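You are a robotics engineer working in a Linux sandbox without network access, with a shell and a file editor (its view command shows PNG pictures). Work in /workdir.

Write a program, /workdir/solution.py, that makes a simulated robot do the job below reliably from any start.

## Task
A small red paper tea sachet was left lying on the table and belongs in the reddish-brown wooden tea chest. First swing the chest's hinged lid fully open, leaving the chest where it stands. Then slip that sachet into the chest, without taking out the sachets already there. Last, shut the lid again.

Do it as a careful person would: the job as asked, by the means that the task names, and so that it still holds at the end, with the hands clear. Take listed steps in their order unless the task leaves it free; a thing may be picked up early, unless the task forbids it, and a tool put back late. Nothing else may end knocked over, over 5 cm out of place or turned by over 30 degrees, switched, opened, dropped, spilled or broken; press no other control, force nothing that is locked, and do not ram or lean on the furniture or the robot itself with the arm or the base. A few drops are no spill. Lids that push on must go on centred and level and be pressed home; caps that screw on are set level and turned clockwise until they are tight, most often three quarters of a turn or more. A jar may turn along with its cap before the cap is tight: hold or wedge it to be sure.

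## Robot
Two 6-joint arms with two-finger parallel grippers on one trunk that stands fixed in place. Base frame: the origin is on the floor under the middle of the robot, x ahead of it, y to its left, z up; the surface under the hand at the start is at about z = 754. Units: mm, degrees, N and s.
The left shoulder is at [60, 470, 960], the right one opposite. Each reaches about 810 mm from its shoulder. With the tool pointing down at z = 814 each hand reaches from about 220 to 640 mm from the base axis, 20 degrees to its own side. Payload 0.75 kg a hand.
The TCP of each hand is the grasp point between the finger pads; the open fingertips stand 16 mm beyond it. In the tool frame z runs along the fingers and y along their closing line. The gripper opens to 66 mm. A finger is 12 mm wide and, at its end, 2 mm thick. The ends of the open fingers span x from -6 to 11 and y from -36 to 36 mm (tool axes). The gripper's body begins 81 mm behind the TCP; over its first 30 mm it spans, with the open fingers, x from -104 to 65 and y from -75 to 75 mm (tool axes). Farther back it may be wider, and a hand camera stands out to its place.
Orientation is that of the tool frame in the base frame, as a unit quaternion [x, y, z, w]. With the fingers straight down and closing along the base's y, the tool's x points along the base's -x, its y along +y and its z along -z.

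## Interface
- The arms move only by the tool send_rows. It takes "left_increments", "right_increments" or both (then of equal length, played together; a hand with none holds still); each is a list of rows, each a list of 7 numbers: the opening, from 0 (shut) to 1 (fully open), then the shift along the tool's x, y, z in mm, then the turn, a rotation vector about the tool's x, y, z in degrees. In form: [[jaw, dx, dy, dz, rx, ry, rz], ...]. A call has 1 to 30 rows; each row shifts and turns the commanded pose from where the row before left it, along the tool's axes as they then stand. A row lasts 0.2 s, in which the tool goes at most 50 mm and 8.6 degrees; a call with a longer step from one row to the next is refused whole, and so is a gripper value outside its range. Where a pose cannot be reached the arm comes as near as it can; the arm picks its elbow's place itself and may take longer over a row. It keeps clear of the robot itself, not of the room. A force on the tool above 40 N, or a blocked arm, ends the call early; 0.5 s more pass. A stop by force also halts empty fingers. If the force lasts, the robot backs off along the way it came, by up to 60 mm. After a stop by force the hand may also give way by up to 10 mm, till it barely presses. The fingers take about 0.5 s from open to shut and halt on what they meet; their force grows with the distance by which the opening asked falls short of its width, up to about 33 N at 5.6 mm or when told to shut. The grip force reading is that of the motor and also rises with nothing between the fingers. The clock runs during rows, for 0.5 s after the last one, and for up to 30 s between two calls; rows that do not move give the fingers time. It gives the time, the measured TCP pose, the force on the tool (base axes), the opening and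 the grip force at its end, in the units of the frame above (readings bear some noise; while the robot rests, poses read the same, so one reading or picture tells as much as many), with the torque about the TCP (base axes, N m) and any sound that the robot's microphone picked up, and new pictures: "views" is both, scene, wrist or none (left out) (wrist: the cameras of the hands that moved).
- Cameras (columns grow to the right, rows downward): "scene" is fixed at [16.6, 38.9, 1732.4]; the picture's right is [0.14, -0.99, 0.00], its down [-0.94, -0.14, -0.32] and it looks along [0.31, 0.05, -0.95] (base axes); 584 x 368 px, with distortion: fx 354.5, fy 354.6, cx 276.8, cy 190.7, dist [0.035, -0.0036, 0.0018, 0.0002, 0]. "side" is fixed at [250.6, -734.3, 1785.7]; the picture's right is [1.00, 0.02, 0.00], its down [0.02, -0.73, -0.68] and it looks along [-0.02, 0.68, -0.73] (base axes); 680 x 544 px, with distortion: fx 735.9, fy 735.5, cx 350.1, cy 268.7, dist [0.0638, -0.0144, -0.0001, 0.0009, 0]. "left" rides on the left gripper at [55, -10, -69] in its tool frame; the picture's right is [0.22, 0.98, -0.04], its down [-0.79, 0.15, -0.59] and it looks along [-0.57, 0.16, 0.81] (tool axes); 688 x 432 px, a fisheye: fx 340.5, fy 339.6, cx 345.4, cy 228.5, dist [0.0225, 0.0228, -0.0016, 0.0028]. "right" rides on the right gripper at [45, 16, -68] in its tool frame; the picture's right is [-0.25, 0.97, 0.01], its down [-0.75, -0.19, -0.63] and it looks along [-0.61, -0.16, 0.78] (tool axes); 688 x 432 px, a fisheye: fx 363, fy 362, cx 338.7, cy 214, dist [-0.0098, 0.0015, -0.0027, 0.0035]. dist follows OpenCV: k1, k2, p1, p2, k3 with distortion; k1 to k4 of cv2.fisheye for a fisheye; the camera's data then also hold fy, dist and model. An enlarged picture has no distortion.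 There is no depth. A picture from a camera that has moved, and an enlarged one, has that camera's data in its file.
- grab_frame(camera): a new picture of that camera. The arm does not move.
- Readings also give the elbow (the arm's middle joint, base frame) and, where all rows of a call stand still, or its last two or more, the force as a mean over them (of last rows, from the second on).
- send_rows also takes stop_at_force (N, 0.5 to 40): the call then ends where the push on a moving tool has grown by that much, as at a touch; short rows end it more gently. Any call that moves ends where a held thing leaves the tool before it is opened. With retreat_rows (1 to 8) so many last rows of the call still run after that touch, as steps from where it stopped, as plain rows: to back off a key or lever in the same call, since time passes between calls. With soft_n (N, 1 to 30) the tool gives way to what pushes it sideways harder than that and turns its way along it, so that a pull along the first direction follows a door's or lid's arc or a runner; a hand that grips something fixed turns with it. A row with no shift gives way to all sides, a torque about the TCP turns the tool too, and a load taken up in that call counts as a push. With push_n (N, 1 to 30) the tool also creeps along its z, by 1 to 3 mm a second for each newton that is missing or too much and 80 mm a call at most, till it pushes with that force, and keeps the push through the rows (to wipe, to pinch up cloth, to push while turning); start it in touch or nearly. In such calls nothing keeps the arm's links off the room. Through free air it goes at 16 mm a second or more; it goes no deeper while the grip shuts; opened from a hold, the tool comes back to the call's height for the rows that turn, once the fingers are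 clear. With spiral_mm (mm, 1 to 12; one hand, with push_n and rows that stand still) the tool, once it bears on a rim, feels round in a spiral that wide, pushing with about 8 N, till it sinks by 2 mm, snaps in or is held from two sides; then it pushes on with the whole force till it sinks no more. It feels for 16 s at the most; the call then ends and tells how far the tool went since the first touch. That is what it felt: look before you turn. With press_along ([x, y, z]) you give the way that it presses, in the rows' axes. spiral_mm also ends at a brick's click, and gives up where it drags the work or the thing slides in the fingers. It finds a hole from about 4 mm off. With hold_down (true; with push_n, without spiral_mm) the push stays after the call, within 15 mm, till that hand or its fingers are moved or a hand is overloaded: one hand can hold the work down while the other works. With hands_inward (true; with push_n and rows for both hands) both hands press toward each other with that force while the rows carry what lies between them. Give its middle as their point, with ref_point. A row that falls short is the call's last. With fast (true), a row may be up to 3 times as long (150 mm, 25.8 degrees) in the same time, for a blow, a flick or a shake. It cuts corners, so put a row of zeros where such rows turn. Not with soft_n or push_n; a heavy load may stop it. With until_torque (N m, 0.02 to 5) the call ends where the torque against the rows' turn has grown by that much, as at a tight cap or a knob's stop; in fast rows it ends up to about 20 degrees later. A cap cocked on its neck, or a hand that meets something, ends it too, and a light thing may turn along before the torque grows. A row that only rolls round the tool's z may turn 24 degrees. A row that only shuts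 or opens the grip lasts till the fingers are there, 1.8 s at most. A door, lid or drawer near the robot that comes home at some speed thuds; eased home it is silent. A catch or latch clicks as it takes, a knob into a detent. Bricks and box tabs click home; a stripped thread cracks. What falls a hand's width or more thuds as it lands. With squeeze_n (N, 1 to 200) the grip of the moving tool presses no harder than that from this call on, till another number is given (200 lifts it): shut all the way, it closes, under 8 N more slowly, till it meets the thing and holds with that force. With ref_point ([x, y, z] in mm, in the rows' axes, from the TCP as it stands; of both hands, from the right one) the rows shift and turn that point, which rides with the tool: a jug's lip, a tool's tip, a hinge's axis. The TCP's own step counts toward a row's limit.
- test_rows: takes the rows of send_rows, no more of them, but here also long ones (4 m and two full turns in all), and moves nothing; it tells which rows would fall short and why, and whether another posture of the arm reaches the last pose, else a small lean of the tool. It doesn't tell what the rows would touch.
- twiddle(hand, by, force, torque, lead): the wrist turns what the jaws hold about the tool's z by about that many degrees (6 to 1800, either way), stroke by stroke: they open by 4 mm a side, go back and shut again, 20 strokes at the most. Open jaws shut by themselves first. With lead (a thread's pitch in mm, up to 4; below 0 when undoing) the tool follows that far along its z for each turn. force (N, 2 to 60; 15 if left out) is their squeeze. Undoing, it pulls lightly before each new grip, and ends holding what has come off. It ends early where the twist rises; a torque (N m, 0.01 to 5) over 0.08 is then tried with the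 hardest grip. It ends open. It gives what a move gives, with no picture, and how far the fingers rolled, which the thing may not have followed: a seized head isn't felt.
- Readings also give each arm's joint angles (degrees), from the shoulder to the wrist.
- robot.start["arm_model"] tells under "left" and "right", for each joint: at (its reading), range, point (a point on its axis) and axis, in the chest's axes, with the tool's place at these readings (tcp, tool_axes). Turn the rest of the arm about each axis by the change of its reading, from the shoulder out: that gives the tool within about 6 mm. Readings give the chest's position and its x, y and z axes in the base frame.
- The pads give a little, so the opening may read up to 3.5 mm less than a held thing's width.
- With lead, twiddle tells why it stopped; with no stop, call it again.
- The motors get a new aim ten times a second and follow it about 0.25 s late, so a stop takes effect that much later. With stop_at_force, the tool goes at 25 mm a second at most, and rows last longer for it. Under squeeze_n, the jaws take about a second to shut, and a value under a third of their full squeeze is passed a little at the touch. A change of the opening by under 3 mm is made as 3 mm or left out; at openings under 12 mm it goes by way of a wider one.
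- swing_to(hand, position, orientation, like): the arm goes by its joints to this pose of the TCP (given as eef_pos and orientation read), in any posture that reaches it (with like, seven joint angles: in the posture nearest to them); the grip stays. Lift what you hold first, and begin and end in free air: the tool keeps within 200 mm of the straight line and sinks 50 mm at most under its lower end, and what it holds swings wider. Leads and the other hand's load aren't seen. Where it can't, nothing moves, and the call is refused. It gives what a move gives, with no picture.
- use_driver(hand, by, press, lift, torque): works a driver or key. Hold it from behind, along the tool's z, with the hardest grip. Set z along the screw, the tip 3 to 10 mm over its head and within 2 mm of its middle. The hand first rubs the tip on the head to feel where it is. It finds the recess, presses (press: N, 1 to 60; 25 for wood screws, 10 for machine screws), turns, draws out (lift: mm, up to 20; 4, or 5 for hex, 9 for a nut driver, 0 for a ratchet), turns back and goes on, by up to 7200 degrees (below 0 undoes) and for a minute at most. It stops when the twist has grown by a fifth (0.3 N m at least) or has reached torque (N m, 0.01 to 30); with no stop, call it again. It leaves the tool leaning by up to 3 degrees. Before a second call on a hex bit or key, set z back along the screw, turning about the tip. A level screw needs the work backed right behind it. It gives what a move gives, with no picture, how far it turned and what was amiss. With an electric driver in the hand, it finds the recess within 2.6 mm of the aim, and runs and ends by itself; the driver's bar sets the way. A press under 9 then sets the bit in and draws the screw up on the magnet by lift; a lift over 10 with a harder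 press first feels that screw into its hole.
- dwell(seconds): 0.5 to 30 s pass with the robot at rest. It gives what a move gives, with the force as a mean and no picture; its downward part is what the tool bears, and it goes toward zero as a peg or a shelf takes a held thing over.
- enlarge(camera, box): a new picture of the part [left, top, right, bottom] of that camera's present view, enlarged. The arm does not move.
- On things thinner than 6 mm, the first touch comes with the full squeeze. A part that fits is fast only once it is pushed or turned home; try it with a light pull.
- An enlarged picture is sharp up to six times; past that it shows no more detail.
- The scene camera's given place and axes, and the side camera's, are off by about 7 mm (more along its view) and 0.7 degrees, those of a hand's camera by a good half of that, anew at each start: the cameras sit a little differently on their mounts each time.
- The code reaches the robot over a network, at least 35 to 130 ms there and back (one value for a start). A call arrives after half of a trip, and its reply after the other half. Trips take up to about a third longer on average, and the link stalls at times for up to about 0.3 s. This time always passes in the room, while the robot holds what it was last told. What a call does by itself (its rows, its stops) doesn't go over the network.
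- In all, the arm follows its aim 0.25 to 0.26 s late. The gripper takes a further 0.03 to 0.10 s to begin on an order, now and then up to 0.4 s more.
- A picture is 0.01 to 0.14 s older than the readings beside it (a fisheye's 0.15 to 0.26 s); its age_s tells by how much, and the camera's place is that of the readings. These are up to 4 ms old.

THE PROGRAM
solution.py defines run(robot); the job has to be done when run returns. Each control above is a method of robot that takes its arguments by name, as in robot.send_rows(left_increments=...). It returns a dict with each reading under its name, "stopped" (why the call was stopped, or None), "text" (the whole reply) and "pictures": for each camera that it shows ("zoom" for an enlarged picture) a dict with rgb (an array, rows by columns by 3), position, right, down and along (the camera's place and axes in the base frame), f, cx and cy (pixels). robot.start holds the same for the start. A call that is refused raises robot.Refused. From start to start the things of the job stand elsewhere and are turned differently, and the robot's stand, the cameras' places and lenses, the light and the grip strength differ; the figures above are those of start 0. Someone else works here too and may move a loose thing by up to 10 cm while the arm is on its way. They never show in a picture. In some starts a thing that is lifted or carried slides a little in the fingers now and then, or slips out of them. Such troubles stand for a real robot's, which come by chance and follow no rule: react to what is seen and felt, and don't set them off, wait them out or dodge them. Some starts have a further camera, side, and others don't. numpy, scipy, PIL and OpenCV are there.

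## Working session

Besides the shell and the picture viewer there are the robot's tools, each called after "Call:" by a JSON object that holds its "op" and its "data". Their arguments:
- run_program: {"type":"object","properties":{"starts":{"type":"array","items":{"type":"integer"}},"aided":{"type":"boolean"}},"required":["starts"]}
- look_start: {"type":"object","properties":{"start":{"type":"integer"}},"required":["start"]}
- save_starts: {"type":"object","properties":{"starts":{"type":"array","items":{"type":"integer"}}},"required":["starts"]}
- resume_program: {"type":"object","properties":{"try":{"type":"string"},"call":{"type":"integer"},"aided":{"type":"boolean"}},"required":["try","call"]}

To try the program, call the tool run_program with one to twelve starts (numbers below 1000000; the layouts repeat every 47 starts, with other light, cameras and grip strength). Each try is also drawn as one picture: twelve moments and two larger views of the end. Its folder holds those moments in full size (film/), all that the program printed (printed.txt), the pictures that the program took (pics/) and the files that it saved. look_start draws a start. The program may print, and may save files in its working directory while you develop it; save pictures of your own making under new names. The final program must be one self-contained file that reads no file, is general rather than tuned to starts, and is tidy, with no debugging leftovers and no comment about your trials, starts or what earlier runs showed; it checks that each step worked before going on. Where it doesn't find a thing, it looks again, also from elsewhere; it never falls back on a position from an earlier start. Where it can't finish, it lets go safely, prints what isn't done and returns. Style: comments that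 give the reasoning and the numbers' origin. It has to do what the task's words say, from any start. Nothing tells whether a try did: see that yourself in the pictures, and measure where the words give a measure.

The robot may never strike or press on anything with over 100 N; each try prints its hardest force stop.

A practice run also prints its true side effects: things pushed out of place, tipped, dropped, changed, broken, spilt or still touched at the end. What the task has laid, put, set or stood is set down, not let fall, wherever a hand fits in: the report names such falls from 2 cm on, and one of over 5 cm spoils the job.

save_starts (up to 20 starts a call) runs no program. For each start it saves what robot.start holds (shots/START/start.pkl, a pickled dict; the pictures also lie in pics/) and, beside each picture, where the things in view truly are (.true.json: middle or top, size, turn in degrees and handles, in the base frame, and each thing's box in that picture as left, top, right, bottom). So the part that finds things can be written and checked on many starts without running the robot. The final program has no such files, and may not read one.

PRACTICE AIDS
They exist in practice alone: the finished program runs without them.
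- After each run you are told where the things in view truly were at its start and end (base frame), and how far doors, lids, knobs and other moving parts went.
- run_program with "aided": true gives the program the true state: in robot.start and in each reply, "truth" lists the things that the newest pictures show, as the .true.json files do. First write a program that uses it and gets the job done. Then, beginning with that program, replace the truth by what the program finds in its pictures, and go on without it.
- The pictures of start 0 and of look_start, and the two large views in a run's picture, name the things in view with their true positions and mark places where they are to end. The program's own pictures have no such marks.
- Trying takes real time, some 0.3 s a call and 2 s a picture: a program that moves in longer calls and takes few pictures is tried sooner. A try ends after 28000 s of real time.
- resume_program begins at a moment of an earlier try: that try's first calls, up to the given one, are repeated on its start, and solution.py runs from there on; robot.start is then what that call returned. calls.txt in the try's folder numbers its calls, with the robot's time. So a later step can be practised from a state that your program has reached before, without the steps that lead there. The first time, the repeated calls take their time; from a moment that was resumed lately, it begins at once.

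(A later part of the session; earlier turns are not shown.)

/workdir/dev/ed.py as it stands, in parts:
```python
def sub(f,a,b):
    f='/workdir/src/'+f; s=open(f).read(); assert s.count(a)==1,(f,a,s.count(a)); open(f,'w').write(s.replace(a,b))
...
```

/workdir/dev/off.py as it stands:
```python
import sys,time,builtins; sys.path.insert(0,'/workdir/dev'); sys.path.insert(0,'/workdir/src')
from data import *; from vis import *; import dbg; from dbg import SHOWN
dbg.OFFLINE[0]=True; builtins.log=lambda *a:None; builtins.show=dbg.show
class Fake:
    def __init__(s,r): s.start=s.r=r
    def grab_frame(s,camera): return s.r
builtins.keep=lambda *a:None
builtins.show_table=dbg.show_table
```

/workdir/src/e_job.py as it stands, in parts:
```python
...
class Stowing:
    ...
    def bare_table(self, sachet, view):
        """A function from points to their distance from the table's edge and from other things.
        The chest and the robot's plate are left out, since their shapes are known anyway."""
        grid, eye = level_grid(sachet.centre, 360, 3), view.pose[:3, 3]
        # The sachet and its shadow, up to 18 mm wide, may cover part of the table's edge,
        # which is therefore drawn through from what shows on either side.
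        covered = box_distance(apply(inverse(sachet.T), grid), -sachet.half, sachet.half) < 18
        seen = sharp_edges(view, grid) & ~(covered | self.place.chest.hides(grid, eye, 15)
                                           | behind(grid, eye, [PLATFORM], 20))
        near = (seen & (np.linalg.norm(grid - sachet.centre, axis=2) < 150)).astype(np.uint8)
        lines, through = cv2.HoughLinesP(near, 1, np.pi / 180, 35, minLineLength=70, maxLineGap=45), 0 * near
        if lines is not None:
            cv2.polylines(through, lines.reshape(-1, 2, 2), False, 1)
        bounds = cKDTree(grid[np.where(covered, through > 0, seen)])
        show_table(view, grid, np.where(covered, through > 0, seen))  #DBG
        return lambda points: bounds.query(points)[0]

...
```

```bash
cd /workdir && cat src/c_models.py
```

```text
from b_fit import *  #SRC
# -------------------------------------------------------------------- shapes
# Proportions were measured on enlarged pictures. The chest and the sachet vary in size,
# so each carries a scale that is fitted anew.

JAWS = 66.0                         # the full opening
TIP = np.array([3.5, 0.0, 16.4])    # between the fingers' ends, in the tool frame
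TABLE_Z = 750.0                     # only a first guess: the hand camera and touch do the rest
PLATFORM = ((-400, -700, 780), (175, 700, 833))     # the robot's own plate, as test_rows guards it


def finger_point(opening, side, x, back, out=0.0):
    """A point `back` mm behind a finger's end and `out` mm off its slanting inner face."""
    return x, side * (opening / 2 + 0.093 * back + out), TIP[2] - back


def finger_ticks(opening):
    """The fingers' edges that face the hand camera: end, two flanks, window, outer ridge."""
    lines = [((8.4, 0), (-1.5, 0), 1), ((8.4, 0), (17.4, 45), 2), ((-1.5, 0), (-18.5, 50), 2),
             ((2.5, 17.6), (7.5, 42.6), 2), ((2.5, 17.6), (-7.9, 47.6), 2),
             ((8.4, 0, 2), (17.4, 45, 17.5), 2)]
    return np.concatenate([ticks(finger_point(opening, side, *a), finger_point(opening, side, *b), gap)
                           for side in (-1, 1) for a, b, gap in lines])


def finger_outline(opening, side, backs):
    """The four corners of a finger's cross-section at each distance behind its end."""
    knots, backs = (0, 45, 70, 85), np.asarray(backs, float)
    return np.hstack([finger_point(opening, side, np.interp(backs, knots, xs), backs,
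                                   np.interp(backs, knots, outs))
                      for xs in ((8.4, 17.4, 32, 32), (-1.5, -17, -25, -28))
                      for outs in ((0, 0, 0, 0), (2, 17.5, 27, 34))]).T


@lru_cache
def hand_outline(opening):
    """Points on the whole hand: fingers, their rail, the body with the camera, and the wrist."""
    fingers = [finger_outline(opening, side, np.linspace(0, 85, 9)) for side in (-1, 1)]
    rail = product((-28, 32), range(-75, 76, 25), [-81])
    body = product(np.linspace(-104, 65, 9), (-28, 0, 28), (-81, -115))
    camera = product((42, 62), (-25, 25), [-60])
    wrist = product([35], (-25, 25), (-150, -200))
    return np.concatenate(fingers + [[*rail, *body, *camera, *wrist]])


def box_distance(points, low, high):
    """Distance of points from a box, negative inside it."""
    over = np.maximum(np.subtract(low, points), np.subtract(points, high))
    return np.linalg.norm(np.maximum(over, 0), axis=-1) + np.minimum(over.max(-1), 0)


def behind(points, eye, boxes, margin=-1):
    """Which points the boxes hide. By default these shrink, so as not to hide their own edges."""
    sight, hidden = eye - points + 1e-9, np.zeros(points.shape[:-1], bool)
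    for low, high in boxes:
        a, b = (np.subtract(low, margin) - points) / sight, (np.add(high, margin) - points) / sight
        hidden |= np.maximum(np.minimum(a, b).max(-1), 0) < np.maximum(a, b).min(-1)
    return hidden


def frame_ticks(x0, x1, y, z):
    corners = [(x0, -y, z), (x0, y, z), (x1, y, z), (x1, -y, z)]
    return [ticks(corners[i - 1], corners[i], 7) for i in range(4)]


def box_ticks(x0, x1, y, z0, z1):
    # The short uprights alone fix the place along the chest, so their ticks stand closer.
    return (frame_ticks(x0, x1, y, z0) + frame_ticks(x0, x1, y, z1)
            + [ticks((x, side * y, z0), (x, side * y, z1), 3) for x in (x0, x1) for side in (-1, 1)])


def tray_boxes(x0, x1, z0, z1, panel):
    """The four 6 mm walls and the panel of the chest's base or lid."""
    return [((x0, -150, z0), (x0 + 6, 150, z1)), ((x1 - 6, -150, z0), (x1, 150, z1)),
            ((x0, -150, z0), (x1, -144, z1)), ((x0, 144, z0), (x1, 150, z1)),
            ((x0, -150, panel), (x1, 150, panel + 6))]


class Chest:
    """Own frame: origin under the middle, x from the knob to the hinge, z up. At scale 1 the
    base is 155 x 300 x 45 and the lid 36 high. The lid's frame has its origin on the hinge."""

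    HINGE = (77.5, 0, 45)
    OPEN = 92.0                             # the hinge's stop
    KNOB = np.array([-167.0, 0, 15.3])      # middle of its head, in the lid's frame
    KNOB_RADII = np.array([3.4, 6.7, 6.7])
    SLOTS = (-109, -36, 36, 109)            # y of the compartments, each 69 wide
    DIVIDER = np.array([-16.5, 0, 43])      # the edge that the sachets lean on
    FLOOR = 6.0
    BASE_TICKS = np.concatenate(
        box_ticks(-77.2, 77.2, 149.7, 0.5, 44.7) + [ticks((-77.7, -150, 16.3), (-77.7, 150, 16.3), 7)]
        + [ticks((-71, y + side, 43), (71, y + side, 43), 8) for y in (-72, 0, 72) for side in (-2, 2)]
        + [ticks((x, -144, z), (x, 144, z), 7) for x, z in ((-12.5, 43), (-16.5, 7))])
    LID_TICKS = np.concatenate(box_ticks(-154.7, -0.3, 149.7, 0.3, 35.2)
                               + frame_ticks(-149, -6, 144, 29) + frame_ticks(-149.3, -5.7, 144.3, 0.3))

    def __init__(self, T, scale, angle):
        self.T, self.scale, self.angle = T, scale, angle
        self.yaw = heading(T[:3, 0])

    def lid(self, angle=None):
        return pose(rot("y", self.angle if angle is None else angle), self.HINGE)

    def world(self, points):
        return apply(self.T, np.multiply(points, self.scale))

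    def own(self, points):
        return apply(inverse(self.T), points) / self.scale

    def knob(self, angle=None):
        return self.world(apply(self.lid(angle), self.KNOB))

    def with_lid_at(self, angle):
        return Chest(self.T, self.scale, angle)

    def distance(self, points):
        """Of points from the base and the lid, the knob left aside."""
        own = self.own(points)
        on_lid = apply(inverse(self.lid()), own)
        return self.scale * np.minimum(box_distance(own, (-77.5, -150, -20), (77.5, 150, 45)),
                                       box_distance(on_lid, (-155, -150, 0), (0, 150, 36)))

    def hides(self, points, eye, margin):
        """Which points lie in or behind the open chest."""
        boxes = [((-77.5, -150, 0), (77.5, 150, 47)), ((77.5, -150, 0), (119, 150, 200))]
        return behind(self.own(points), self.own(eye), boxes, margin)

    def edges_from(self, eye):
        """A function from the lid's angle to the ticks (own frame) that are seen from the eye."""
        eye, to_lid = self.own(eye), inverse(self.lid())
        sight = unit((apply(to_lid, eye) - self.KNOB) / self.KNOB_RADII)
        across = unit(np.cross(sight, (0, 1, 0)))
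        turn = np.linspace(0, 2 * np.pi, 40, endpoint=False)[:, None, None] + [[0], [0.1]]
        knob = self.KNOB + self.KNOB_RADII * (np.cos(turn) * across + np.sin(turn) * np.cross(sight, across))
        solid = tray_boxes(-77.5, 77.5, 0, 45, 0) + [((-55, -68, 6), (-8, 141, 62))]
        if self.angle < 3:
            solid = [((-77.5, -150, 0), (77.5, 150, 80))]

        def seen(points):
            return ~(behind(points, eye, solid)
                     | behind(apply(to_lid, points), apply(to_lid, eye), tray_boxes(-155, 0, 0, 36, 30)))

        base = self.BASE_TICKS[seen(self.BASE_TICKS[:, 0])]
        lid = np.concatenate([self.LID_TICKS, knob])
        lid = lid[seen(apply(self.lid(), lid[:, 0]))]
        return lambda angle: np.concatenate([base, apply(self.lid(angle), lid)])


class Sachet:
    """Own frame: origin in the middle, x along its length, y across its width, z up."""

    SIZE = np.array([68.0, 60.0, 5.0])
    ROUNDING = 1.5

    def __init__(self, T, scale):
        self.T, self.scale = T, scale
        self.half = self.SIZE * scale / 2
        self.centre, self.yaw = T[:3, 3], heading(T[:3, 0])

    def corners(self, margin=0.0):
        signs = np.array([(1, 1, 0), (1, -1, 0), (-1, -1, 0), (-1, 1, 0)])
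        return apply(self.T, signs * (self.half + margin))

    def outline_from(self, eye):
        """Ticks (own frame, scale 1) round its silhouette, clockwise as the eye sees them."""
        eye = apply(inverse(self.T), eye) / self.scale
        core, sides = self.SIZE / 2 - self.ROUNDING, []
        for out in np.array([(1, 0, 0), (0, 1, 0), (-1, 0, 0), (0, -1, 0)]):
            beyond = (eye - out * core) @ out
            middle = (out - UP * np.sign(beyond)) * core + self.ROUNDING * unit(out * eye[2] - UP * beyond)
            along = np.cross(out, UP) * (core - 2)
            sides.append(ticks(middle - along, middle + along, 1.5))
        return np.concatenate(sides)


# ------------------------------------------------------------ finding things

def redness(rgb):
    """About 0 on the white table and the grey robot, 0.2 to 0.9 on the wood and the sachet."""
    return (rgb[..., 0] - rgb[..., 1]) / (rgb[..., 0] + rgb[..., 1] + 20)


def level_grid(centre, radius, step):
    x, y = np.meshgrid(*[np.arange(-radius, radius + 1, step)] * 2, indexing="ij")
    return np.dstack([x, y, 0 * x]) + centre


def red_rectangles(view, grid, size, full, count, ignore=None):
    """Places and yaws at which a red rectangle stands out from a paler rim, best first. The
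    picture is redrawn from above onto the grid, so that sizes are in mm. Redness counts up to
    `full`. The rim tells it from the chairs, the size from the napkin."""
    step, pixels = grid[1, 0, 0] - grid[0, 0, 0], view.project(grid)
    rgb, shown = sample(view.rgb, pixels), view.shows(pixels)
    if not shown.any():
        return []
    white = np.median(rgb[shown & (rgb.min(2) >= np.percentile(rgb.min(2)[shown], 70))], 0) + 1
    rgb = rgb * white.mean() / white        # the table tells the colour cast
    red, tan = (np.clip(redness(rgb[..., ::channel]) / full, 0, 1) for channel in (1, 2))
    red[~shown], tan[~shown] = 0.2, 0.6
    if ignore is not None:
        red[ignore] = tan[ignore] = 0.1
    rim = min(size) / 5
    patch = level_grid(np.zeros(3), step * np.ceil((np.hypot(*size) / 2 + 1.5 * rim) / step), step)

    def mean(image, where):
        return cv2.filter2D(image, -1, where / where.sum(), borderType=cv2.BORDER_REPLICATE)

    yaws, scores = np.arange(-90, 90, 7.5), []
    for yaw in yaws:
        outside = (np.abs(patch @ rot("z", yaw))[..., :2] - np.divide(size, 2)).max(2)
        scores.append(mean(red, outside < 0) - mean(tan, (outside > 0) & (outside < rim)))
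    best, best_yaw, found = np.max(scores, 0), yaws[np.argmax(scores, 0)], []
    while len(found) < count and best.max() > 0.08:
        at = np.unravel_index(best.argmax(), best.shape)
        found.append(pose(rot("z", best_yaw[at]), grid[at]))
        best[np.linalg.norm(grid - grid[at], axis=2) < min(size) * 0.8] = 0
    return found


def sharp_edges(view, grid):
    """Where the picture, redrawn onto the grid, has the edge of a thing or of the table. Such
    a step is over twice as steep at a blur of one cell as at three; a shadow's rim is not."""
    image = 100 * np.log(sample(cv2.GaussianBlur(view.rgb, (0, 0), 0.6), view.project(grid)) + 30)
    fine, coarse = (np.hypot(*np.gradient(cv2.GaussianBlur(image, (0, 0), blur), axis=(0, 1))).max(2)
                    for blur in (1, 3))
    return fine > 1.6 * coarse + 1.5


def fit_chest(view, guess):
    """The chest as seen from afar, and the share of its edges that are borne out. Which edges
    show depends on the lid, so the fit starts from several angles. A tilt takes up the error
    in the camera's axes: 0.7 degrees for a fixed one, 2 to 6 for a hand's."""
    edges, to_camera, eye = Edges(view), inverse(view.pose), view.pose[:3, 3]
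    tilt, size, found = 3 if view.fisheye else 0.5, 0.04, []
    sigma = np.array([12, 12, 0.01, tilt, tilt, 5, size, 3])
    for angle in (0, 7, *range(14, 93, 13)):
        chest, x = Chest(guess.T, guess.scale, angle), None
        mean = np.array([0, 0, 0, 0, 0, 0, guess.scale, angle])
        for _ in range(2):
            shape = chest.edges_from(eye)

            def model(x):
                return apply(to_camera @ nudged(guess.T, x), shape(x[7]) * x[6])

            x = edges.fit(model, mean, sigma, 4)[0] if x is None else edges.refine(model, x, mean, sigma)
            chest = Chest(pose(rot("z", guess.yaw + x[5]), guess.T[:3, 3] + x[:3]), x[6], max(x[7], 0))
        possible = x[7] > -2 and abs(x[6] - guess.scale) < 3.5 * size
        found.append((possible, edges.evidence(model, x), chest, edges.share(model, x) * possible))
    return max(found, key=lambda f: f[:2])[2:]


def red_edges(view, sachet):
    """Edges into red, scaled by how red the sachet is in this light."""
    inside = view.project(apply(sachet.T, level_grid(np.zeros(3), 24, 4)))
    red = view.rgb[..., 0] - view.rgb[..., 1]
    return Edges(view, red * 100 / max(np.percentile(sample(red, inside), 75), 25), faint=5.0)


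def fit_sachet(view, guess):
    """A sachet that lies level, and the share of its outline that is borne out. It is nearly
    square, so both ways round are tried."""
    edges, to_camera, found = red_edges(view, guess), inverse(view.pose), []
    for quarter in (0, 90):
        start = guess.T @ pose(rot("z", quarter))
        shape = Sachet(start, guess.scale).outline_from(view.pose[:3, 3])
        x, share = edges.fit(lambda x: apply(to_camera @ nudged(start, x), shape * x[6]),
                             [0, 0, 0, 0, 0, 0, guess.scale], [4, 4, 0.01, 0.01, 0.01, 6, 0.03], 3)
        found.append((Sachet(nudged(start, x), x[6]), share))
    return max(found, key=lambda f: f[1])
```

```bash
cd /workdir && cat src/d_arm.py; cat dev/t_tab.py dev/build.py dev/ed.py dev/sm dev/dbg.py
```

```text
from c_models import *  #SRC
# ---------------------------------------------------------------------- arms

class Setback(Exception):
    """A step did not go as planned; the hands withdraw and the step is planned anew."""


def downward(yaw, pitch=0.0):
    """The tool pointing down with its camera looking along yaw, then swung forward by pitch."""
    return rot("z", yaw) @ rot("y", 180 - pitch)


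def placing(R, tool_point, place):
    """The tool pose that puts a point of the tool frame at a place."""
    return pose(R, place - R @ tool_point)


def drawn_back(T, distance):
    return T @ pose(position=(0, 0, -distance))


class Arm:
    """One arm. Its methods take true poses, in the frame in which the things were found. How
    the readings differ from those is learnt from the pictures of the hand camera."""

    # Links and joint ranges as arm_model gives them (its third joint does not move).
    UPPER, CRANK, FORE, HAND = 305.9, 11.31, 300.0, 199.75
    LOW, HIGH = np.array([-175, -104, 2, -175, -105, -175]), np.array([175, 70, 178, 175, 126, 175])

    def __init__(self, robot, name):
        self.robot, self.name, self.reply = robot, name, robot.start
        self.side = 1 if name == "left" else -1
        self.shoulder = np.add(robot.start["chest position"], (60, 470 * self.side, 0))
        self.command, self.jaw = self.read(), min(self.opening, JAWS)
        self.way = np.zeros(6)          # which way each joint last turned, -1 to 1
        # A Kalman filter's state and covariance: the offsets of the six joints, which add up to
        # the stated 2 to 6 degrees, and the shift that the fixed camera's error gives all things.
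        self.estimate, self.covariance = np.zeros(9), np.diag([1, 1, 1.5, 2, 2, 2, 15, 15, 15]) ** 2
        self.errors = np.zeros(6), np.zeros(3), np.eye(3)   # in use: of joints, position, tool axes
        self.camera, self.camera_share = None, 0.0
        self.parked = False
        self.held = None                # the sachet between the fingers, in the tool frame

    @property
    def opening(self):
        return self.reply[self.name + "_opening"]

    @property
    def joints(self):
        return np.delete(self.reply[self.name + "_joint angles"], 2)

    def read(self):
        return pose(Rotation.from_quat(self.reply[self.name + "_orientation"]).as_matrix(),
                    self.reply[self.name + "_eef_pos"])

    def tool(self):
        bias, offset, twist = self.errors
        return shifted(self.forward(self.posture(self.read(), self.joints) + bias) @ pose(twist), offset)

    def joints_for(self, T, near=None):
        """The joint readings at which the tool truly is at T."""
        bias, offset, twist = self.errors
        return self.posture(shifted(T @ pose(twist.T), -offset), near) - bias

    def learn(self, T):
        """Takes T as where the tool truly is. The joints' offsets carry over to other postures;
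        what they leave unexplained is kept as well, but holds only nearby."""
        q = self.posture(self.read(), self.joints)
        H = np.column_stack([nudge(self.forward(q), self.forward(q + d)) for d in np.eye(6)] + [np.eye(6, 3)])
        news, P = nudge(self.forward(q), T) - H @ self.estimate, self.covariance
        spread = H @ P @ H.T + np.diag([3, 3, 3, 1, 1, 1]) ** 2
        spread *= max(1, news @ np.linalg.solve(spread, news) / 12)     # an odd look counts for less
        gain = P @ H.T @ np.linalg.inv(spread)
        self.estimate, self.covariance = self.estimate + gain @ news, P - gain @ H @ P
        expected = self.forward(q + self.estimate[:6])
        self.errors = self.estimate[:6], T[:3, 3] - expected[:3, 3], expected[:3, :3].T @ T[:3, :3]

    def holds(self):
        """Whether the sachet is still there. The pads give by up to 3.5 mm and its width is
        known to a few more, but fingers that have lost it shut much further."""
        if self.held and not 2 * self.held.half[1] - 9 < self.opening:
            self.held = None
        return self.held is not None

    # ---- kinematics

    def forward(self, q):
        base = rot("z", -self.side * q[0])
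        fore = base @ rot("y", q[1] + q[2])
        R = fore @ rot("z", -self.side * q[3]) @ rot("y", q[4]) @ rot("z", -self.side * q[5])
        return pose(R, self.shoulder + self.UPPER * (base @ rot("y", q[1] + self.CRANK))[:, 2]
                    + self.FORE * fore[:, 2] + self.HAND * R[:, 2])

    def wrist(self, T):
        return T[:3, 3] - self.HAND * T[:3, 2] - self.shoulder

    def posture(self, T, near=None):
        """Joint angles for T, elbow up; of the wrist's two ways, the one nearer to `near`."""
        w = self.wrist(T)
        d = np.linalg.norm(w)
        lean, above, below = np.degrees(np.arccos(np.clip(
            [w[2] / d, (self.UPPER ** 2 + d * d - self.FORE ** 2) / (2 * self.UPPER * d),
             (self.FORE ** 2 + d * d - self.UPPER ** 2) / (2 * self.FORE * d)], -1, 1)))
        R = (rot("z", heading(w)) @ rot("y", lean + below)).T @ T[:3, :3]
        roll = 0 if near is None else -self.side * near[3]
        roll += wrap(heading(R[:, 2]) - roll, 180)
        R = rot("z", -roll) @ R
        return np.array([-self.side * heading(w), lean - above - self.CRANK, above + below + self.CRANK,
                         -self.side * roll, heading(R[[2, 0], 2]), -self.side * heading(R[1, [1, 0]])])

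    def ease(self, T, opening=JAWS, near=None):
        """How much room the arm has at T, in mm or degrees, whichever limit is nearest: reach,
        joint ranges, a straight wrist (where its two roll joints whirl) or the robot's plate.
        The last 20 mm of reach are left out: there friction alone reads as a 40 N force."""
        q, spare = self.joints_for(T, near), (3, 3, 3, 8, 3, 12)
        return min((586 - np.linalg.norm(self.wrist(T) - self.errors[1])) / 2,
                   *(q - self.LOW - spare), *(self.HIGH - spare - q), abs(q[4]) - 5,
                   box_distance(apply(self.forward(q), hand_outline(opening)), *PLATFORM).min())

    def ease_along(self, poses, opening):
        """The least ease on a way through the poses, with the wrist winding on as it really will.
        The approach to the first pose may be tighter, since it need not be exact."""
        at, q = (poses[0], None) if self.parked else (self.tool(), self.joints)
        least = np.inf
        for target in poses:
            steps = poses_between(at, target, 60, 10)
            for T in steps:
                q = self.joints_for(T, q)
                least = min(least, self.ease(T, opening, q) + 5 * (target is poses[0] and T is not steps[-1]))
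            at = target
        return least

    def aloft(self, T):
        """T raised so far that a swing, which may sink by 50 mm, clears the open lid, and drawn
        toward the shoulder till it is within reach."""
        T = shifted(T, max(0, TABLE_Z + 290 - T[2, 3]) * UP)
        inward = -unit(self.wrist(T) * (1, 1, 0))
        return max((shifted(T, inward * far) for far in range(0, 181, 20)), key=lambda T: min(self.ease(T), 10))

    # ---- moving

    def _rows(self, poses, jaws):
        rows, at = [], self.command
        for target, jaw in zip(poses, jaws):
            for T in poses_between(at, target, 48, 8.4):
                step, at = inverse(at) @ T, T
                rows.append([jaw / JAWS, *step[:3, 3].tolist(), *to_rotvec(step[:3, :3]).tolist()])
        return rows

    def _send(self, rows, strict=True, **options):
        for first in range(0, len(rows), 30):
            self.reply = self.robot.send_rows(**{self.name + "_increments": rows[first:first + 30]}, **options)
            if self.reply["stopped"] or "out of reach" in self.reply["text"]:
                self.command = self.read()      # the robot, too, goes on from where it got to
                log('STOP', self.reply["stopped"], [l for l in self.reply["text"].split("\n") if not l.startswith(("left_", "right_", "chest"))])  #DBG
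                if strict or self.reply["stopped"]:
                    raise Setback(self.reply["stopped"] or "the arm fell short")
                return

    def move(self, *targets, step=25, jaw=None, **options):
        """Through the targets in straight lines, at most `step` mm a row. Friction makes each
        joint trail its command, by an amount that depends on which way it turns (measured from
        the joint readings; the shoulder's grows with its lever), so the command leads by that."""
        self.jaw, self.parked = self.jaw if jaw is None else float(jaw), False
        at, q, led = self.tool(), self.posture(self.read(), self.joints), []
        for target in targets:
            for T in poses_between(at, target, step):
                before, q = q, self.joints_for(T, q)
                self.way = np.clip(self.way + wrap(q - before) / 0.15, -1, 1)
                rising = np.array([0.17, -0.1, 0.25, 0.1, 0.25, 0.2])
                falling = np.array([-0.14, -np.hypot(*self.wrist(T)[:2]) / 190, -0.85, -0.45, -0.35, -0.12])
                led.append(self.forward(q + falling + (rising - falling) * (self.way + 1) / 2))
            at = target
        rows, self.command = self._rows(led, [self.jaw] * len(led)), led[-1]
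        self._send(rows, **options)
        log('  move', self.name[0], self.reply['clock'], at[:3, 3], 'err', self.tool()[:3, 3] - at[:3, 3], to_rotvec(at[:3, :3].T @ self.tool()[:3, :3]), 'F', self.reply[self.name + '_wrist_force'], 'op', self.opening, 'q', self.joints.round())  #DBG

    def grip(self, opening, **options):
        self.jaw = float(opening)
        self._send([[self.jaw / JAWS, 0, 0, 0, 0, 0, 0]] * 3, **options)
        log('  grip', self.reply['clock'], opening, options, self.opening, self.reply[self.name + '_grasp_force'])  #DBG

    def swing(self, T):
        """By the joints, through free air, so that the wrist never winds up against a stop."""
        self.errors = self.estimate[:6], self.estimate[6:], np.eye(3)
        q = self.joints_for(T)
        T = self.forward(q)
        self.reply = self.robot.swing_to(hand=self.name, position=T[:3, 3].tolist(),
                                         orientation=Rotation.from_matrix(T[:3, :3]).as_quat().tolist(),
                                         like=np.insert(q, 2, 0).tolist())
        self.command, self.parked = self.read() if self.reply["stopped"] else T, False
        log('  swing', self.name[0], self.reply['clock'], T[:3, 3], self.read()[:3, 3] - T[:3, 3], self.joints.round(), self.reply["stopped"])  #DBG
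        if self.reply["stopped"]:
            raise Setback(self.reply["stopped"])

    def approach(self, first, *rest, jaw):
        """Like move, but a parked arm first swings to above the first pose."""
        if self.parked:
            self.swing(self.aloft(first))
        self.move(first, *rest, jaw=jaw)

    def park(self):
        """Up and to its own side, out of the way of the other arm and of the fixed cameras."""
        if not self.parked:
            self.move(self.aloft(self.tool()), step=40, strict=False)
            self.swing(pose(downward(0), (270, 450 * self.side, 1080)))
            self.parked = True

    # ---- seeing

    def look(self):
        """A picture of the hand camera, posed where that camera truly is. Its mount is some
        3 mm off the given place; the fingers, which it always shows, tell by how much."""
        self.reply = self.robot.dwell(seconds=0.5)      # pictures are up to 0.26 s old
        view = View(self.robot.grab_frame(camera=self.name)["pictures"][self.name])
        if self.camera_share < 0.8:
            given, fingers = inverse(self.read()) @ view.pose, finger_ticks(self.opening)
            x, share = Edges(view).fit(lambda x: apply(inverse(nudged(given, x)), fingers),
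                                       np.zeros(6), [4, 4, 4, 0.4, 0.4, 0.4])
            log('  camera', self.name, x, share)  #DBG
            if share >= self.camera_share:
                self.camera, self.camera_share = nudged(given, x * (share > 0.5)), share
        view.pose = self.tool() @ self.camera
        return view

    def mask(self, view, held=None):
        """1 where the fingers, or a held sachet, hide the scene. The fisheye bends the fingers,
        so they are drawn in short pieces."""
        pieces = [finger_outline(self.opening, side, (back, back + 8)) for side in (-1, 1) for back in range(0, 80, 8)]
        if held:
            pieces.append(apply(held.T, level_grid(np.zeros(3), 1, 0.5).reshape(-1, 3) * (held.half + 1)))
        mask = np.zeros(view.rgb.shape[:2], np.float32)
        for piece in pieces:
            pixels = np.clip(view.lens(apply(inverse(self.camera), piece)), -3000, 3000)
            cv2.fillConvexPoly(mask, cv2.convexHull(pixels.astype(np.int32)), 1)
        return cv2.dilate(mask, np.ones((7, 7)))

    def sight_chest(self, view, chest, angles, shift, turn):
        """Where the tool truly is, judged by the chest in its picture; the lid's angle; and the
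        share borne out. The fit starts from each of the angles; shift and turn say how far off
        the tool may be."""
        edges, tool, found = Edges(view), self.tool(), []
        keep(self, view, chest, angles, shift, turn)  #DBG
        edges.hidden = self.mask(view, self.held)
        # While the sachet is carried the lid stands at its stop, and so is a landmark itself.
        sigma = np.array([shift] * 3 + [turn] * 3 + [0.4 if self.held else 2.0])
        for angle in angles:
            x = mean = np.r_[np.zeros(6), angle]
            for search in (True, False):    # the second round knows better which edges are hidden
                shape = chest.with_lid_at(x[6]).edges_from((nudged(tool, x) @ self.camera)[:3, 3])

                def model(x):
                    return apply(inverse(nudged(tool, x) @ self.camera) @ chest.T, shape(x[6]) * chest.scale)

                x = edges.fit(model, mean, sigma)[0] if search else edges.refine(model, x, mean, sigma)
            worth = edges.evidence(model, x) - 2 * np.sum((x / sigma)[:6] ** 2)
            found.append((worth, nudged(tool, x), x[6], edges.share(model, x)))
            found[-1] += (model(x),)  #DBG
        best = max(found, key=lambda f: f[0]); show('chest', edges, best[4]); found = [best[:4]]  #DBG
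        return max(found, key=lambda f: f[0])[1:]

    def sight_sachet(self, view, sachet, shift, turn):
        """Where the tool truly is, judged by the lying sachet, and the share borne out."""
        edges, tool = red_edges(view, sachet), self.tool()
        edges.hidden = self.mask(view)
        shape = apply(sachet.T, sachet.outline_from(view.pose[:3, 3]) * sachet.scale)
        x, share = edges.fit(lambda x: apply(inverse(nudged(tool, x) @ self.camera), shape),
                             np.zeros(6), [shift] * 3 + [turn] * 3)
        show('sachet', edges, apply(inverse(nudged(tool, x) @ self.camera), shape))  #DBG
        return nudged(tool, x), share

    def check_held(self):
        """Checks that the sachet is in the fingers, and learns how it sits there now. The pads
        leave it free to slide along itself and to swing about the closing line, but little else.
        Close by, glare may bleach it, so edges of any colour count."""
        view = self.look()
        if not self.holds():
            raise Setback("the sachet is not in the fingers")
        edges, held = Edges(view), self.held
        edges.hidden = self.mask(view)
        pinch = pose(held.T[:3, :3], TIP - held.half * UP)
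        shape = held.outline_from(self.camera[:3, 3]) * held.scale

        def moved(x):
            return pinch @ nudged(np.eye(4), x) @ inverse(pinch) @ held.T

        def model(x):
            return apply(inverse(self.camera) @ moved(x), shape)

        x, share = edges.fit(model, np.zeros(6), [5, 1, 1.2, 1.5, 7, 1.5])
        show('held', edges, model(x))  #DBG
        log(' HELD', moved(x)[:3, 3], x, edges.share(model, 0 * x), share, self.opening); tell(self)  #DBG
        if share > max(0.6, edges.share(model, 0 * x) + 0.15):
            self.held = Sachet(moved(x), held.scale)


from off import *; from e_job import *
out=[]
for st in [0,5,6,7,10,11,15,16,17,27,33,37,38,42,45,46,53,57,58,52,25]:
    v=View(start(st)['pictures']['scene']); c,ts=tchest(st)
    grid=level_grid((*ts['centre'][:2],752.5),90,3)
    g=Sachet(red_rectangles(v,grid,Sachet.SIZE[:2]*c.scale,.8,1)[0],c.scale); sa,sh=fit_sachet(v,g)
    c.T[:3,3]+=np.r_[sa.centre[:2]-ts['centre'][:2],750-c.T[2,3]]
    p=Workplace(Fake(start(st))); p.chest=c; d=Stowing(p).bare_table(sa,v)(sa.centre)
    im=cv2.resize(SHOWN[-1][70:171,70:171],None,fx=2,fy=2,interpolation=cv2.INTER_NEAREST)
    cv2.putText(im,'%d d=%.0f'%(st,d),(3,14),0,.5,(255,255,0),2); out.append(im)
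cv2.imwrite('/tmp/m.png',np.vstack([np.hstack(out[i:i+7]) for i in range(0,len(out),7)])[:,:,::-1])
import sys,glob,re
final='final' in sys.argv
out=''
for f in sorted(glob.glob('/workdir/src/*.py')):
    for l in open(f):
        if l.rstrip().endswith('#SRC') or (final and l.rstrip().endswith('#DBG')): continue
        out+=l
if not final:
    out=open('/workdir/dev/dbg.py').read()+out
    for f in sys.argv[1:]: out+='\n'+open(f).read()
open('/workdir/solution.py','w').write(out.rstrip()+'\n'); compile(out,'s','exec'); print(len(out.split('\n')),'lines')
def sub(f,a,b):
    f='/workdir/src/'+f; s=open(f).read(); assert s.count(a)==1,(f,a,s.count(a)); open(f,'w').write(s.replace(a,b))
def between(f,a,z,b):
    f='/workdir/src/'+f; s=open(f).read(); assert s.count(a)==1,(f,a,s.count(a)); i=s.index(a); j=s.index(z,i); open(f,'w').write(s[:i]+b+s[j:])
A,B,C,D,J='a_geom.py','b_fit.py','c_models.py','d_arm.py','e_job.py'
#!/usr/bin/env python3
import sys,glob,re
for d in sorted(glob.glob('/workdir/runs/%03d_start%s'%(int(sys.argv[1]),sys.argv[2] if sys.argv[2:] else '*')),key=lambda d:int(d.split('start')[1])):
    o=[];T='';sh=[];ss=[];cam=[];t=''
    for l in open(d+'/log.txt'):
        l=re.sub(r'\[ +','[',re.sub(' +',' ',l.strip())); w=l.split()
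        if not w: continue
        if w[0]=='survey': o.append('<%.0f>'%float(w[1]))
        elif w[0]=='chest': o.append('%s%.0f'%(w[1][:2].upper(),float(w[-2]))+('(%s)'%w[-1] if float(w[-1])<.7 else ''))
        elif w[0]=='sachet' and (float(w[-1])<.85 or w[1]!='scene'): o.append('sa:%s(%s)'%(w[1],w[-1]))
        elif w[:2]==['knob','miss']: o.append('k')
        elif w[0]=='gripped': o.append('g%.0f'%float(w[1]))
        elif w[0]=='SETBACK': o.append('!!'+l[8:70]+'!!')
        elif w[0]=='STOP': m=re.search(r'row \d+: [^;]*; short by [0-9.]+',l); o.append('STOP('+(m.group(0) if m else l[5:60])+')')
        elif w[0]=='HELD': o.append('H%.0f'%(100*float(w[-2])))
        elif w[0]=='slid': o.append('slid')
        elif w[:2]==['plan','pick']: o.append('pick:%s%.0f'%(w[2][0],float(w[3])))
        elif w[0]=='astride': o.append('a%.1f'%float(w[2]))
        elif w[0]=='lowest': o.append('low%.0f'%float(w[1]))
        elif w[0]=='stowed':
            v=sorted(map(float,re.findall(r'[\d.]+',l)))
            if v[-1]: o.append('in%.0f/%.0f'%(v[-1],v[-2]))
        elif w[0]=='TRUTH': T=l[18:]
        elif w[:2]==['sight','chest']: sh.append(float(w[-1]))
        elif w[:2]==['sight','sachet']: ss.append(float(w[-1]))
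        elif w[0]=='camera': cam.append(w[1][0]+w[-1][1:])
        elif w[0]=='move': t=w[2]
    print(d.split('start')[1]+':',*o,'| sh',min(sh+[1]),min(ss+[1]),*cam[:4],'t',t.split('.')[0],T)
import numpy as np, cv2, sys, json
np.set_printoptions(precision=1,suppress=True,linewidth=220)
_f=[None]; SHOWN=[]; OFFLINE=[False]
def log(*a):
    a=[round(float(x),2) if isinstance(x,(float,np.floating)) else x for x in a]
    if OFFLINE[0]: return print(*a)
    if _f[0] is None: _f[0]=open('log.txt','w')
    print(*a,file=_f[0],flush=True)
def show(tag,edges,pts):
    view=edges.view; im=view.rgb.astype(np.uint8).copy(); borne,seen=edges.support(lambda x:pts,0)
    for p,b,s in zip(view.lens(pts[:,0]),borne,seen):
        if s: cv2.circle(im,(int(p[0]*16),int(p[1]*16)),16,(0,255,0) if b>.4 else (0,128,255),-1,cv2.LINE_AA,4)
    SHOWN.append(im if OFFLINE[0] else 0)
    if not OFFLINE[0]: cv2.imwrite('fit%02d_%s.jpg'%(len(SHOWN),tag),im[:,:,::-1]); log('   [fit%02d]'%len(SHOWN))
_t0={}
def tell(job):
    if 'truth' not in job.robot.start: return
    th=job.robot.grab_frame(camera='scene')['truth']
    th=th['things'] if isinstance(th,dict) else th
    o=[]
    for t in th:
        if t['name']=='tea chest lid':
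            v=np.r_[t['pivot'],np.degrees(np.arctan2(t['axis'][1],t['axis'][0]))]; o+=['chest moved',v-_t0.setdefault('c',v),'lid',t['now']]
        if t['name']=='tea chest' and t.get('tilt'): o+=['tilt',t['tilt']]
    sa=[t for t in th if t['name']=='tea sachet' and not 50<t['tilt']<66]
    for t in sa[:1]: o+=['sachet',t['centre'],t['yaw'],t['tilt'],t['size'][0]]
    log('   TRUTH',*o)
_k=[0]
def keep(arm,view,chest,angles,shift,turn):
    if OFFLINE[0]: return
    import pickle
    th=arm.robot.grab_frame(camera='scene').get('truth') if 'truth' in arm.robot.start and not _t0.get('skip') else None
    _k[0]+=1; v=dict(view.__dict__); v['rgb']=v['rgb'].astype(np.uint8)
    pickle.dump(dict(view=v,chest=(chest.T,chest.scale,chest.angle),angles=list(angles),shift=shift,turn=turn,tool=arm.tool(),camera=arm.camera,opening=arm.opening,name=arm.name,
        held=arm.held and (arm.held.T,arm.held.scale),truth=th,where=sys._getframe(3).f_code.co_name),open('sight%02d.pkl'%_k[0],'wb'))
def show_table(view,grid,g):
    im=cv2.remap(view.rgb,view.project(grid).astype(np.float32),None,cv2.INTER_LINEAR); im=np.clip(im*200/np.percentile(im,80),0,255); im[g]=im[g]*.5+np.array([0,127,0]); im=im[::-1,::-1].astype(np.uint8)
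    SHOWN.append(im if OFFLINE[0] else 0)
    if not OFFLINE[0]: cv2.imwrite('fit%02d_table.jpg'%len(SHOWN),im[:,:,::-1])
```

```bash
cd /workdir/dev && python3 - <<'E'
from ed import *
sub(J,"axis=2) < 150)).astype","axis=2) < 200)).astype")
sub(J,"np.pi / 180, 35, minLineLength=70, maxLineGap=45","np.pi / 180, 25, minLineLength=55, maxLineGap=45")
E
python3 t_tab.py
```

```text
(no output)
```

View /tmp/m.png

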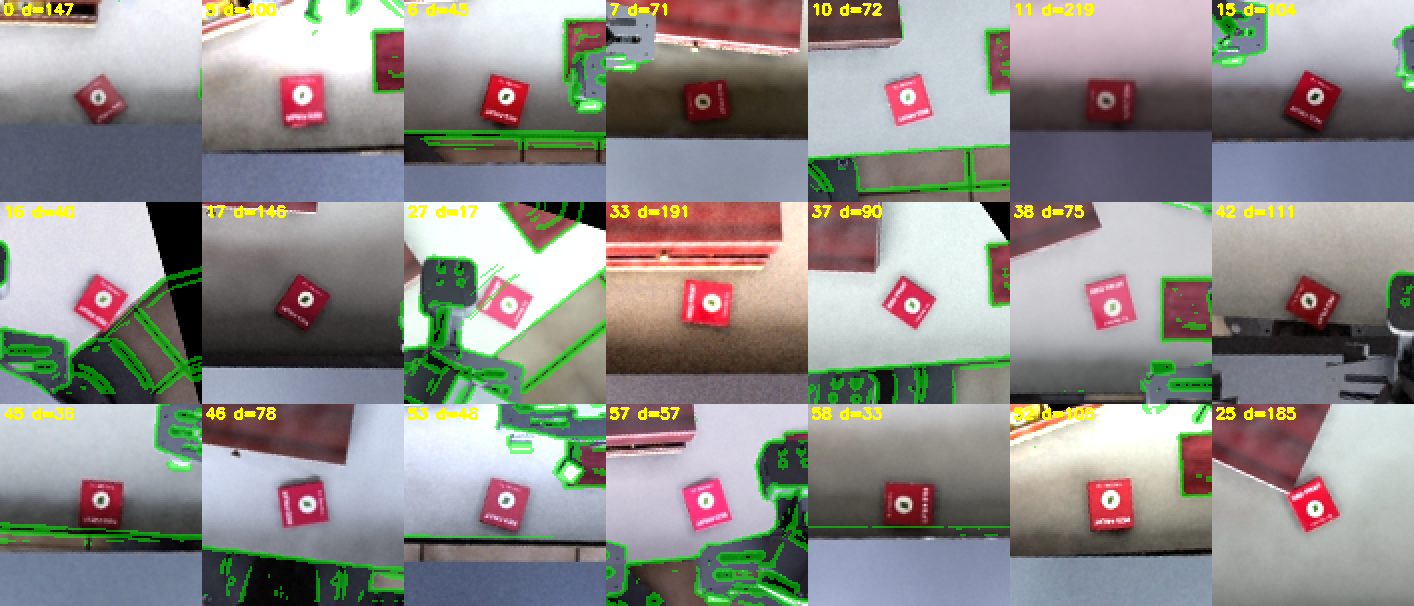

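```bash
cd /workdir && python3 dev/build.py
```

```text
1472 lines
```

Call:
{"op": "run_program", "data": {"starts": [16,6,45,27,54,5], "aided": true}}

```text
start 16: the program ran to its end; ended at 282 s after 236 calls; force stops 0; side effects: none; picture: runs/021_start16/film.png
truly, at the start (base frame, mm): tea chest lid middle [461.0, 176.0, 824.0], turned to 8.4 degrees (shut 0.0, open 92.0); tea sachet middle [331.0, -122.0, 746.0], turned 57.0 degrees; tea sachet middle [447.0, 113.0, 779.0], turned -45.0 degrees; tea sachet middle [398.0, 163.0, 779.0], turned -45.0 degrees; tea sachet middle [348.0, 213.0, 779.0], turned -45.0 degrees; tea chest middle [458.0, 173.0, 765.0], turned -45.0 degrees
truly, at the end (base frame, mm): tea chest lid middle [452.0, 167.0, 813.0], turned to -0.0 degrees (shut 0.0, open 92.0); tea sachet middle [495.0, 62.0, 770.0], turned -47.0 degrees
truly, parts that move: tea chest lid turns from 0 (shut) to 92 (open) degrees: 8.4 at the start, -0 to 92 on the way, -0 at the end
Setback while trying to put the sachet into the chest: the fingers met nothing where they came down
Setback while trying to put the sachet into the chest: stopped in row 16 (right hand): the held thing left the tool; the commanded pose is now the measured one
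Done: the sachet is in the chest and the lid is shut.

start 6: the program ran to its end; ended at 214 s after 193 calls; force stops 0; side effects: none; picture: runs/021_start6/film.png
truly, at the start (base frame, mm): tea chest lid middle [491.0, 120.0, 837.0], turned to 9.8 degrees (shut 0.0, open 92.0); tea sachet middle [268.0, -76.0, 757.0], turned 74.0 degrees; tea sachet middle [428.0, 221.0, 790.0], turned -86.0 degrees; tea sachet middle [433.0, 150.0, 790.0], turned -86.0 degrees; tea chest middle [486.0, 119.0, 777.0], turned -86.0 degrees; napkin middle [341.0, -262.0, 755.0], its own corners [[389.0, -168.0, 755.0], [389.0, -169.0, 756.0], [381.0, -357.0, 756.0], [383.0, -357.0, 755.0]], 52% lying open; fork middle [454.0, -283.0, 761.0], turned -95.0 degrees
truly, at the end (base frame, mm): tea chest lid middle [483.0, 124.0, 825.0], turned to -0.0 degrees (shut 0.0, open 92.0); tea sachet middle [454.0, 11.0, 781.0], turned 96.0 degrees; napkin middle [341.0, -262.0, 755.0], its own corners [[389.0, -168.0, 755.0], [389.0, -169.0, 756.0], [381.0, -357.0, 756.0], [383.0, -357.0, 755.0]], 52% lying open; fork middle [454.0, -283.0, 761.0], turned -95.0 degrees
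truly, parts that move: tea chest lid turns from 0 (shut) to 92 (open) degrees: 9.8 at the start, -0 to 92 on the way, -0 at the end
Done: the sachet is in the chest and the lid is shut.

start 45: the program ran to its end; ended at 210 s after 193 calls; force stops 0; side effects: none; picture: runs/021_start45/film.png
truly, at the start (base frame, mm): tea chest lid middle [537.0, 203.0, 825.0], turned to -0.0 degrees (shut 0.0, open 92.0); tea sachet middle [245.0, 130.0, 754.0], turned 86.0 degrees; tea chest middle [537.0, 203.0, 775.0], turned -76.0 degrees; napkin middle [313.0, -257.0, 753.0], its own corners [[364.0, -164.0, 752.0], [364.0, -165.0, 754.0], [351.0, -353.0, 753.0], [353.0, -353.0, 752.0]], 52% lying open; fork middle [482.0, -221.0, 758.0], turned -74.0 degrees
truly, at the end (base frame, mm): tea chest lid middle [534.0, 203.0, 825.0], turned to -0.0 degrees (shut 0.0, open 92.0); tea sachet middle [520.0, 86.0, 780.0], turned 103.0 degrees; napkin middle [313.0, -257.0, 753.0], its own corners [[364.0, -164.0, 752.0], [364.0, -165.0, 754.0], [351.0, -353.0, 753.0], [353.0, -353.0, 752.0]], 52% lying open; fork middle [482.0, -221.0, 758.0], turned -74.0 degrees
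truly, parts that move: tea chest lid turns from 0 (shut) to 92 (open) degrees: -0 at the start, -0 to 92 on the way, -0 at the end
Done: the sachet is in the chest and the lid is shut.

start 27: the program ran to its end; ended at 219 s after 192 calls; force stops 0; side effects: none; picture: runs/021_start27/film.png
truly, at the start (base frame, mm): tea chest lid middle [363.0, 119.0, 827.0], turned to 9.1 degrees (shut 0.0, open 92.0); tea sachet middle [344.0, -167.0, 747.0], turned -29.0 degrees; tea sachet middle [339.0, 58.0, 780.0], turned -54.0 degrees; tea sachet middle [256.0, 174.0, 780.0], turned -54.0 degrees; tea sachet middle [298.0, 115.0, 780.0], turned -54.0 degrees; tea chest middle [359.0, 116.0, 766.0], turned -54.0 degrees; napkin middle [515.0, -262.0, 745.0], its own corners [[493.0, -158.0, 745.0], [493.0, -159.0, 746.0], [606.0, -309.0, 746.0], [608.0, -308.0, 745.0]], 52% lying open
truly, at the end (base frame, mm): tea chest lid middle [364.0, 116.0, 815.0], turned to -0.0 degrees (shut 0.0, open 92.0); tea sachet middle [395.0, 6.0, 771.0], turned -54.0 degrees; tea sachet middle [261.0, 173.0, 780.0], turned -54.0 degrees; tea sachet middle [303.0, 115.0, 780.0], turned -54.0 degrees
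truly, parts that move: tea chest lid turns from 0 (shut) to 92 (open) degrees: 9.1 at the start, -0 to 92 on the way, -0 at the end
Setback while trying to put the sachet into the chest: the hand camera does not show the chest where it was
Done: the sachet is in the chest and the lid is shut.

start 54: the program ran to its end; ended at 245 s after 220 calls; force stops 0; side effects: none; picture: runs/021_start54/film.png
truly, at the start (base frame, mm): tea chest lid middle [385.0, 22.0, 817.0], turned to 7.6 degrees (shut 0.0, open 92.0); tea sachet middle [224.0, 3.0, 742.0], turned -172.0 degrees; tea sachet middle [344.0, 129.0, 774.0], turned -96.0 degrees; tea sachet middle [337.0, 61.0, 774.0], turned -96.0 degrees; tea sachet middle [330.0, -6.0, 774.0], turned -96.0 degrees; tea chest middle [382.0, 22.0, 761.0], turned -96.0 degrees; napkin middle [197.0, -342.0, 741.0], its own corners [[255.0, -253.0, 741.0], [255.0, -254.0, 742.0], [228.0, -440.0, 742.0], [230.0, -440.0, 741.0]], 52% lying open; fork middle [309.0, -364.0, 746.0], turned -73.0 degrees; bread plate middle [454.0, -339.0, 751.0], turned 84.0 degrees
truly, at the end (base frame, mm): tea chest lid middle [392.0, 20.0, 808.0], turned to -0.0 degrees (shut 0.0, open 92.0); tea sachet middle [348.0, -80.0, 766.0], turned -92.0 degrees; fork middle [309.0, -364.0, 746.0], turned -73.0 degrees; napkin middle [197.0, -342.0, 741.0], its own corners [[255.0, -253.0, 741.0], [255.0, -254.0, 742.0], [228.0, -440.0, 742.0], [230.0, -440.0, 741.0]], 52% lying open; bread plate middle [454.0, -339.0, 751.0], turned 84.0 degrees
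truly, parts that move: tea chest lid turns from 0 (shut) to 92 (open) degrees: 7.6 at the start, -0 to 92 on the way, -0 at the end
Done: the sachet is in the chest and the lid is shut.

start 5: the program ran to its end; ended at 205 s after 178 calls; force stops 0; side effects: none; picture: runs/021_start5/film.png
truly, at the start (base frame, mm): tea chest lid middle [444.0, 101.0, 855.0], turned to 17.5 degrees (shut 0.0, open 92.0); tea sachet middle [268.0, -98.0, 757.0], turned 94.0 degrees; tea sachet middle [341.0, 188.0, 793.0], turned -70.0 degrees; tea sachet middle [367.0, 114.0, 793.0], turned -70.0 degrees; tea sachet middle [393.0, 42.0, 793.0], turned -70.0 degrees; tea chest middle [432.0, 97.0, 778.0], turned -70.0 degrees; napkin middle [331.0, -298.0, 755.0], its own corners [[374.0, -200.0, 755.0], [373.0, -201.0, 756.0], [378.0, -390.0, 755.0], [380.0, -390.0, 755.0]], 52% lying open; fork middle [447.0, -272.0, 760.0], turned -106.0 degrees
truly, at the end (base frame, mm): tea chest lid middle [433.0, 96.0, 831.0], turned to -0.0 degrees (shut 0.0, open 92.0); tea sachet middle [433.0, -26.0, 784.0], turned 110.0 degrees; napkin middle [331.0, -298.0, 755.0], its own corners [[374.0, -200.0, 755.0], [373.0, -201.0, 756.0], [378.0, -390.0, 755.0], [380.0, -390.0, 755.0]], 52% lying open; fork middle [447.0, -272.0, 760.0], turned -106.0 degrees
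truly, parts that move: tea chest lid turns from 0 (shut) to 92 (open) degrees: 17.5 at the start, -0 to 92 on the way, -0 at the end
Done: the sachet is in the chest and the lid is shut.
```

```bash
cd /workdir && dev/sm 21
```

```text
5: SC19 <18> k g13 <48> <76> <92> SC92 SC92 pick:r27 a-0.3 H81 H84 H82 H58 low13 SC92 in24/3 SC92 <92> k g13 <47> <0> SC2 | sh 0.62 0.87 l.82 r.84 t 200 [1. 0. 0. 0.] lid -0.0 sachet [433.0, -26.0, 784.0] 110.0 36 65.0
6: SC7 <10> k g13 <47> <77> <92> SC92 SC92 pick:r19 slid pick:r19 a0.0 H92 H84 H78 H82 low23 SC92 in34/1 SC92 <92> k g11 <47> <0> SC1 | sh 0.57 0.81 l.81 r.79 r.8 r.88 t 209 [-4. 8. 0. 1.8] lid -0.0 sachet [454.0, 11.0, 781.0] 96.0 34 59.0
16: SC10 <8> k g12 <48> <75> <92> SC93 SC93 sa:scene(0.84) pick:r11 !!the fingers met nothing where they came down!! SC93 pick:r11 slid pick:r8 a-0.2 H89 STOP(stopped in row 16 (right hand): the held thing left the) !!stopped in row 16 (right hand): the held thing left the tool; !! SC93 pick:r8 a-1.0 H88 H89 H80 H51 low7 SC91 in25/1 SC91 <92> k g13 <46> <0> SC2 | sh 0.59 0.82 l.79 l.79 l.84 r.69 t 277 [-4. -7. 0. -1.6] lid -0.0 sachet [495.0, 62.0, 770.0] -47.0 35 59.0
27: SC1 <9> k g14 <47> <73> <92> SC91 SC91 pick:r24 a-0.4 H77 H69 H82 !!the hand camera does not show the chest where it was!! H74 H80 H70 low8 SC90 in21/1 SC90 <92> k g13 <47> <0> SC1 | sh 0.35 0.89 l.84 r.83 t 214 [4. 0. 0. 0.5] lid -0.0 sachet [395.0, 6.0, 771.0] -54.0 35 59.0
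45: SC1 <0> k g11 <48> <77> <92> SC92 SC92 pick:l15 slid pick:l18 a-0.0 H93 H86 H77 H54 low7 SC92 in18/2 SC92 <92> k g13 <44> <0> SC1 | sh 0.6 0.86 l.83 r.83 t 206 [-3. 0. 0. 0.] lid -0.0 sachet [520.0, 86.0, 780.0] 103.0 35 62.0
54: SC9 <8> k g13 <46> <75> <92> SC93 SC93 sa:scene(0.55) sa:scene(0.37) sa:scene(0.34) sa:scene(0.84) pick:r-22 slid sa:scene(0.54) pick:r-10 slid sa:scene(0.55) pick:r15 a-0.0 H92 H92 H90 H41 low12 SC93 in19/1 SC93 <92> k k g13 <45> <0> SC2 | sh 0.63 0.85 l.85 r.86 t 241 [10. 2. 0. 3.4] lid -0.0 sachet [348.0, -80.0, 766.0] -92.0 34 57.0
```

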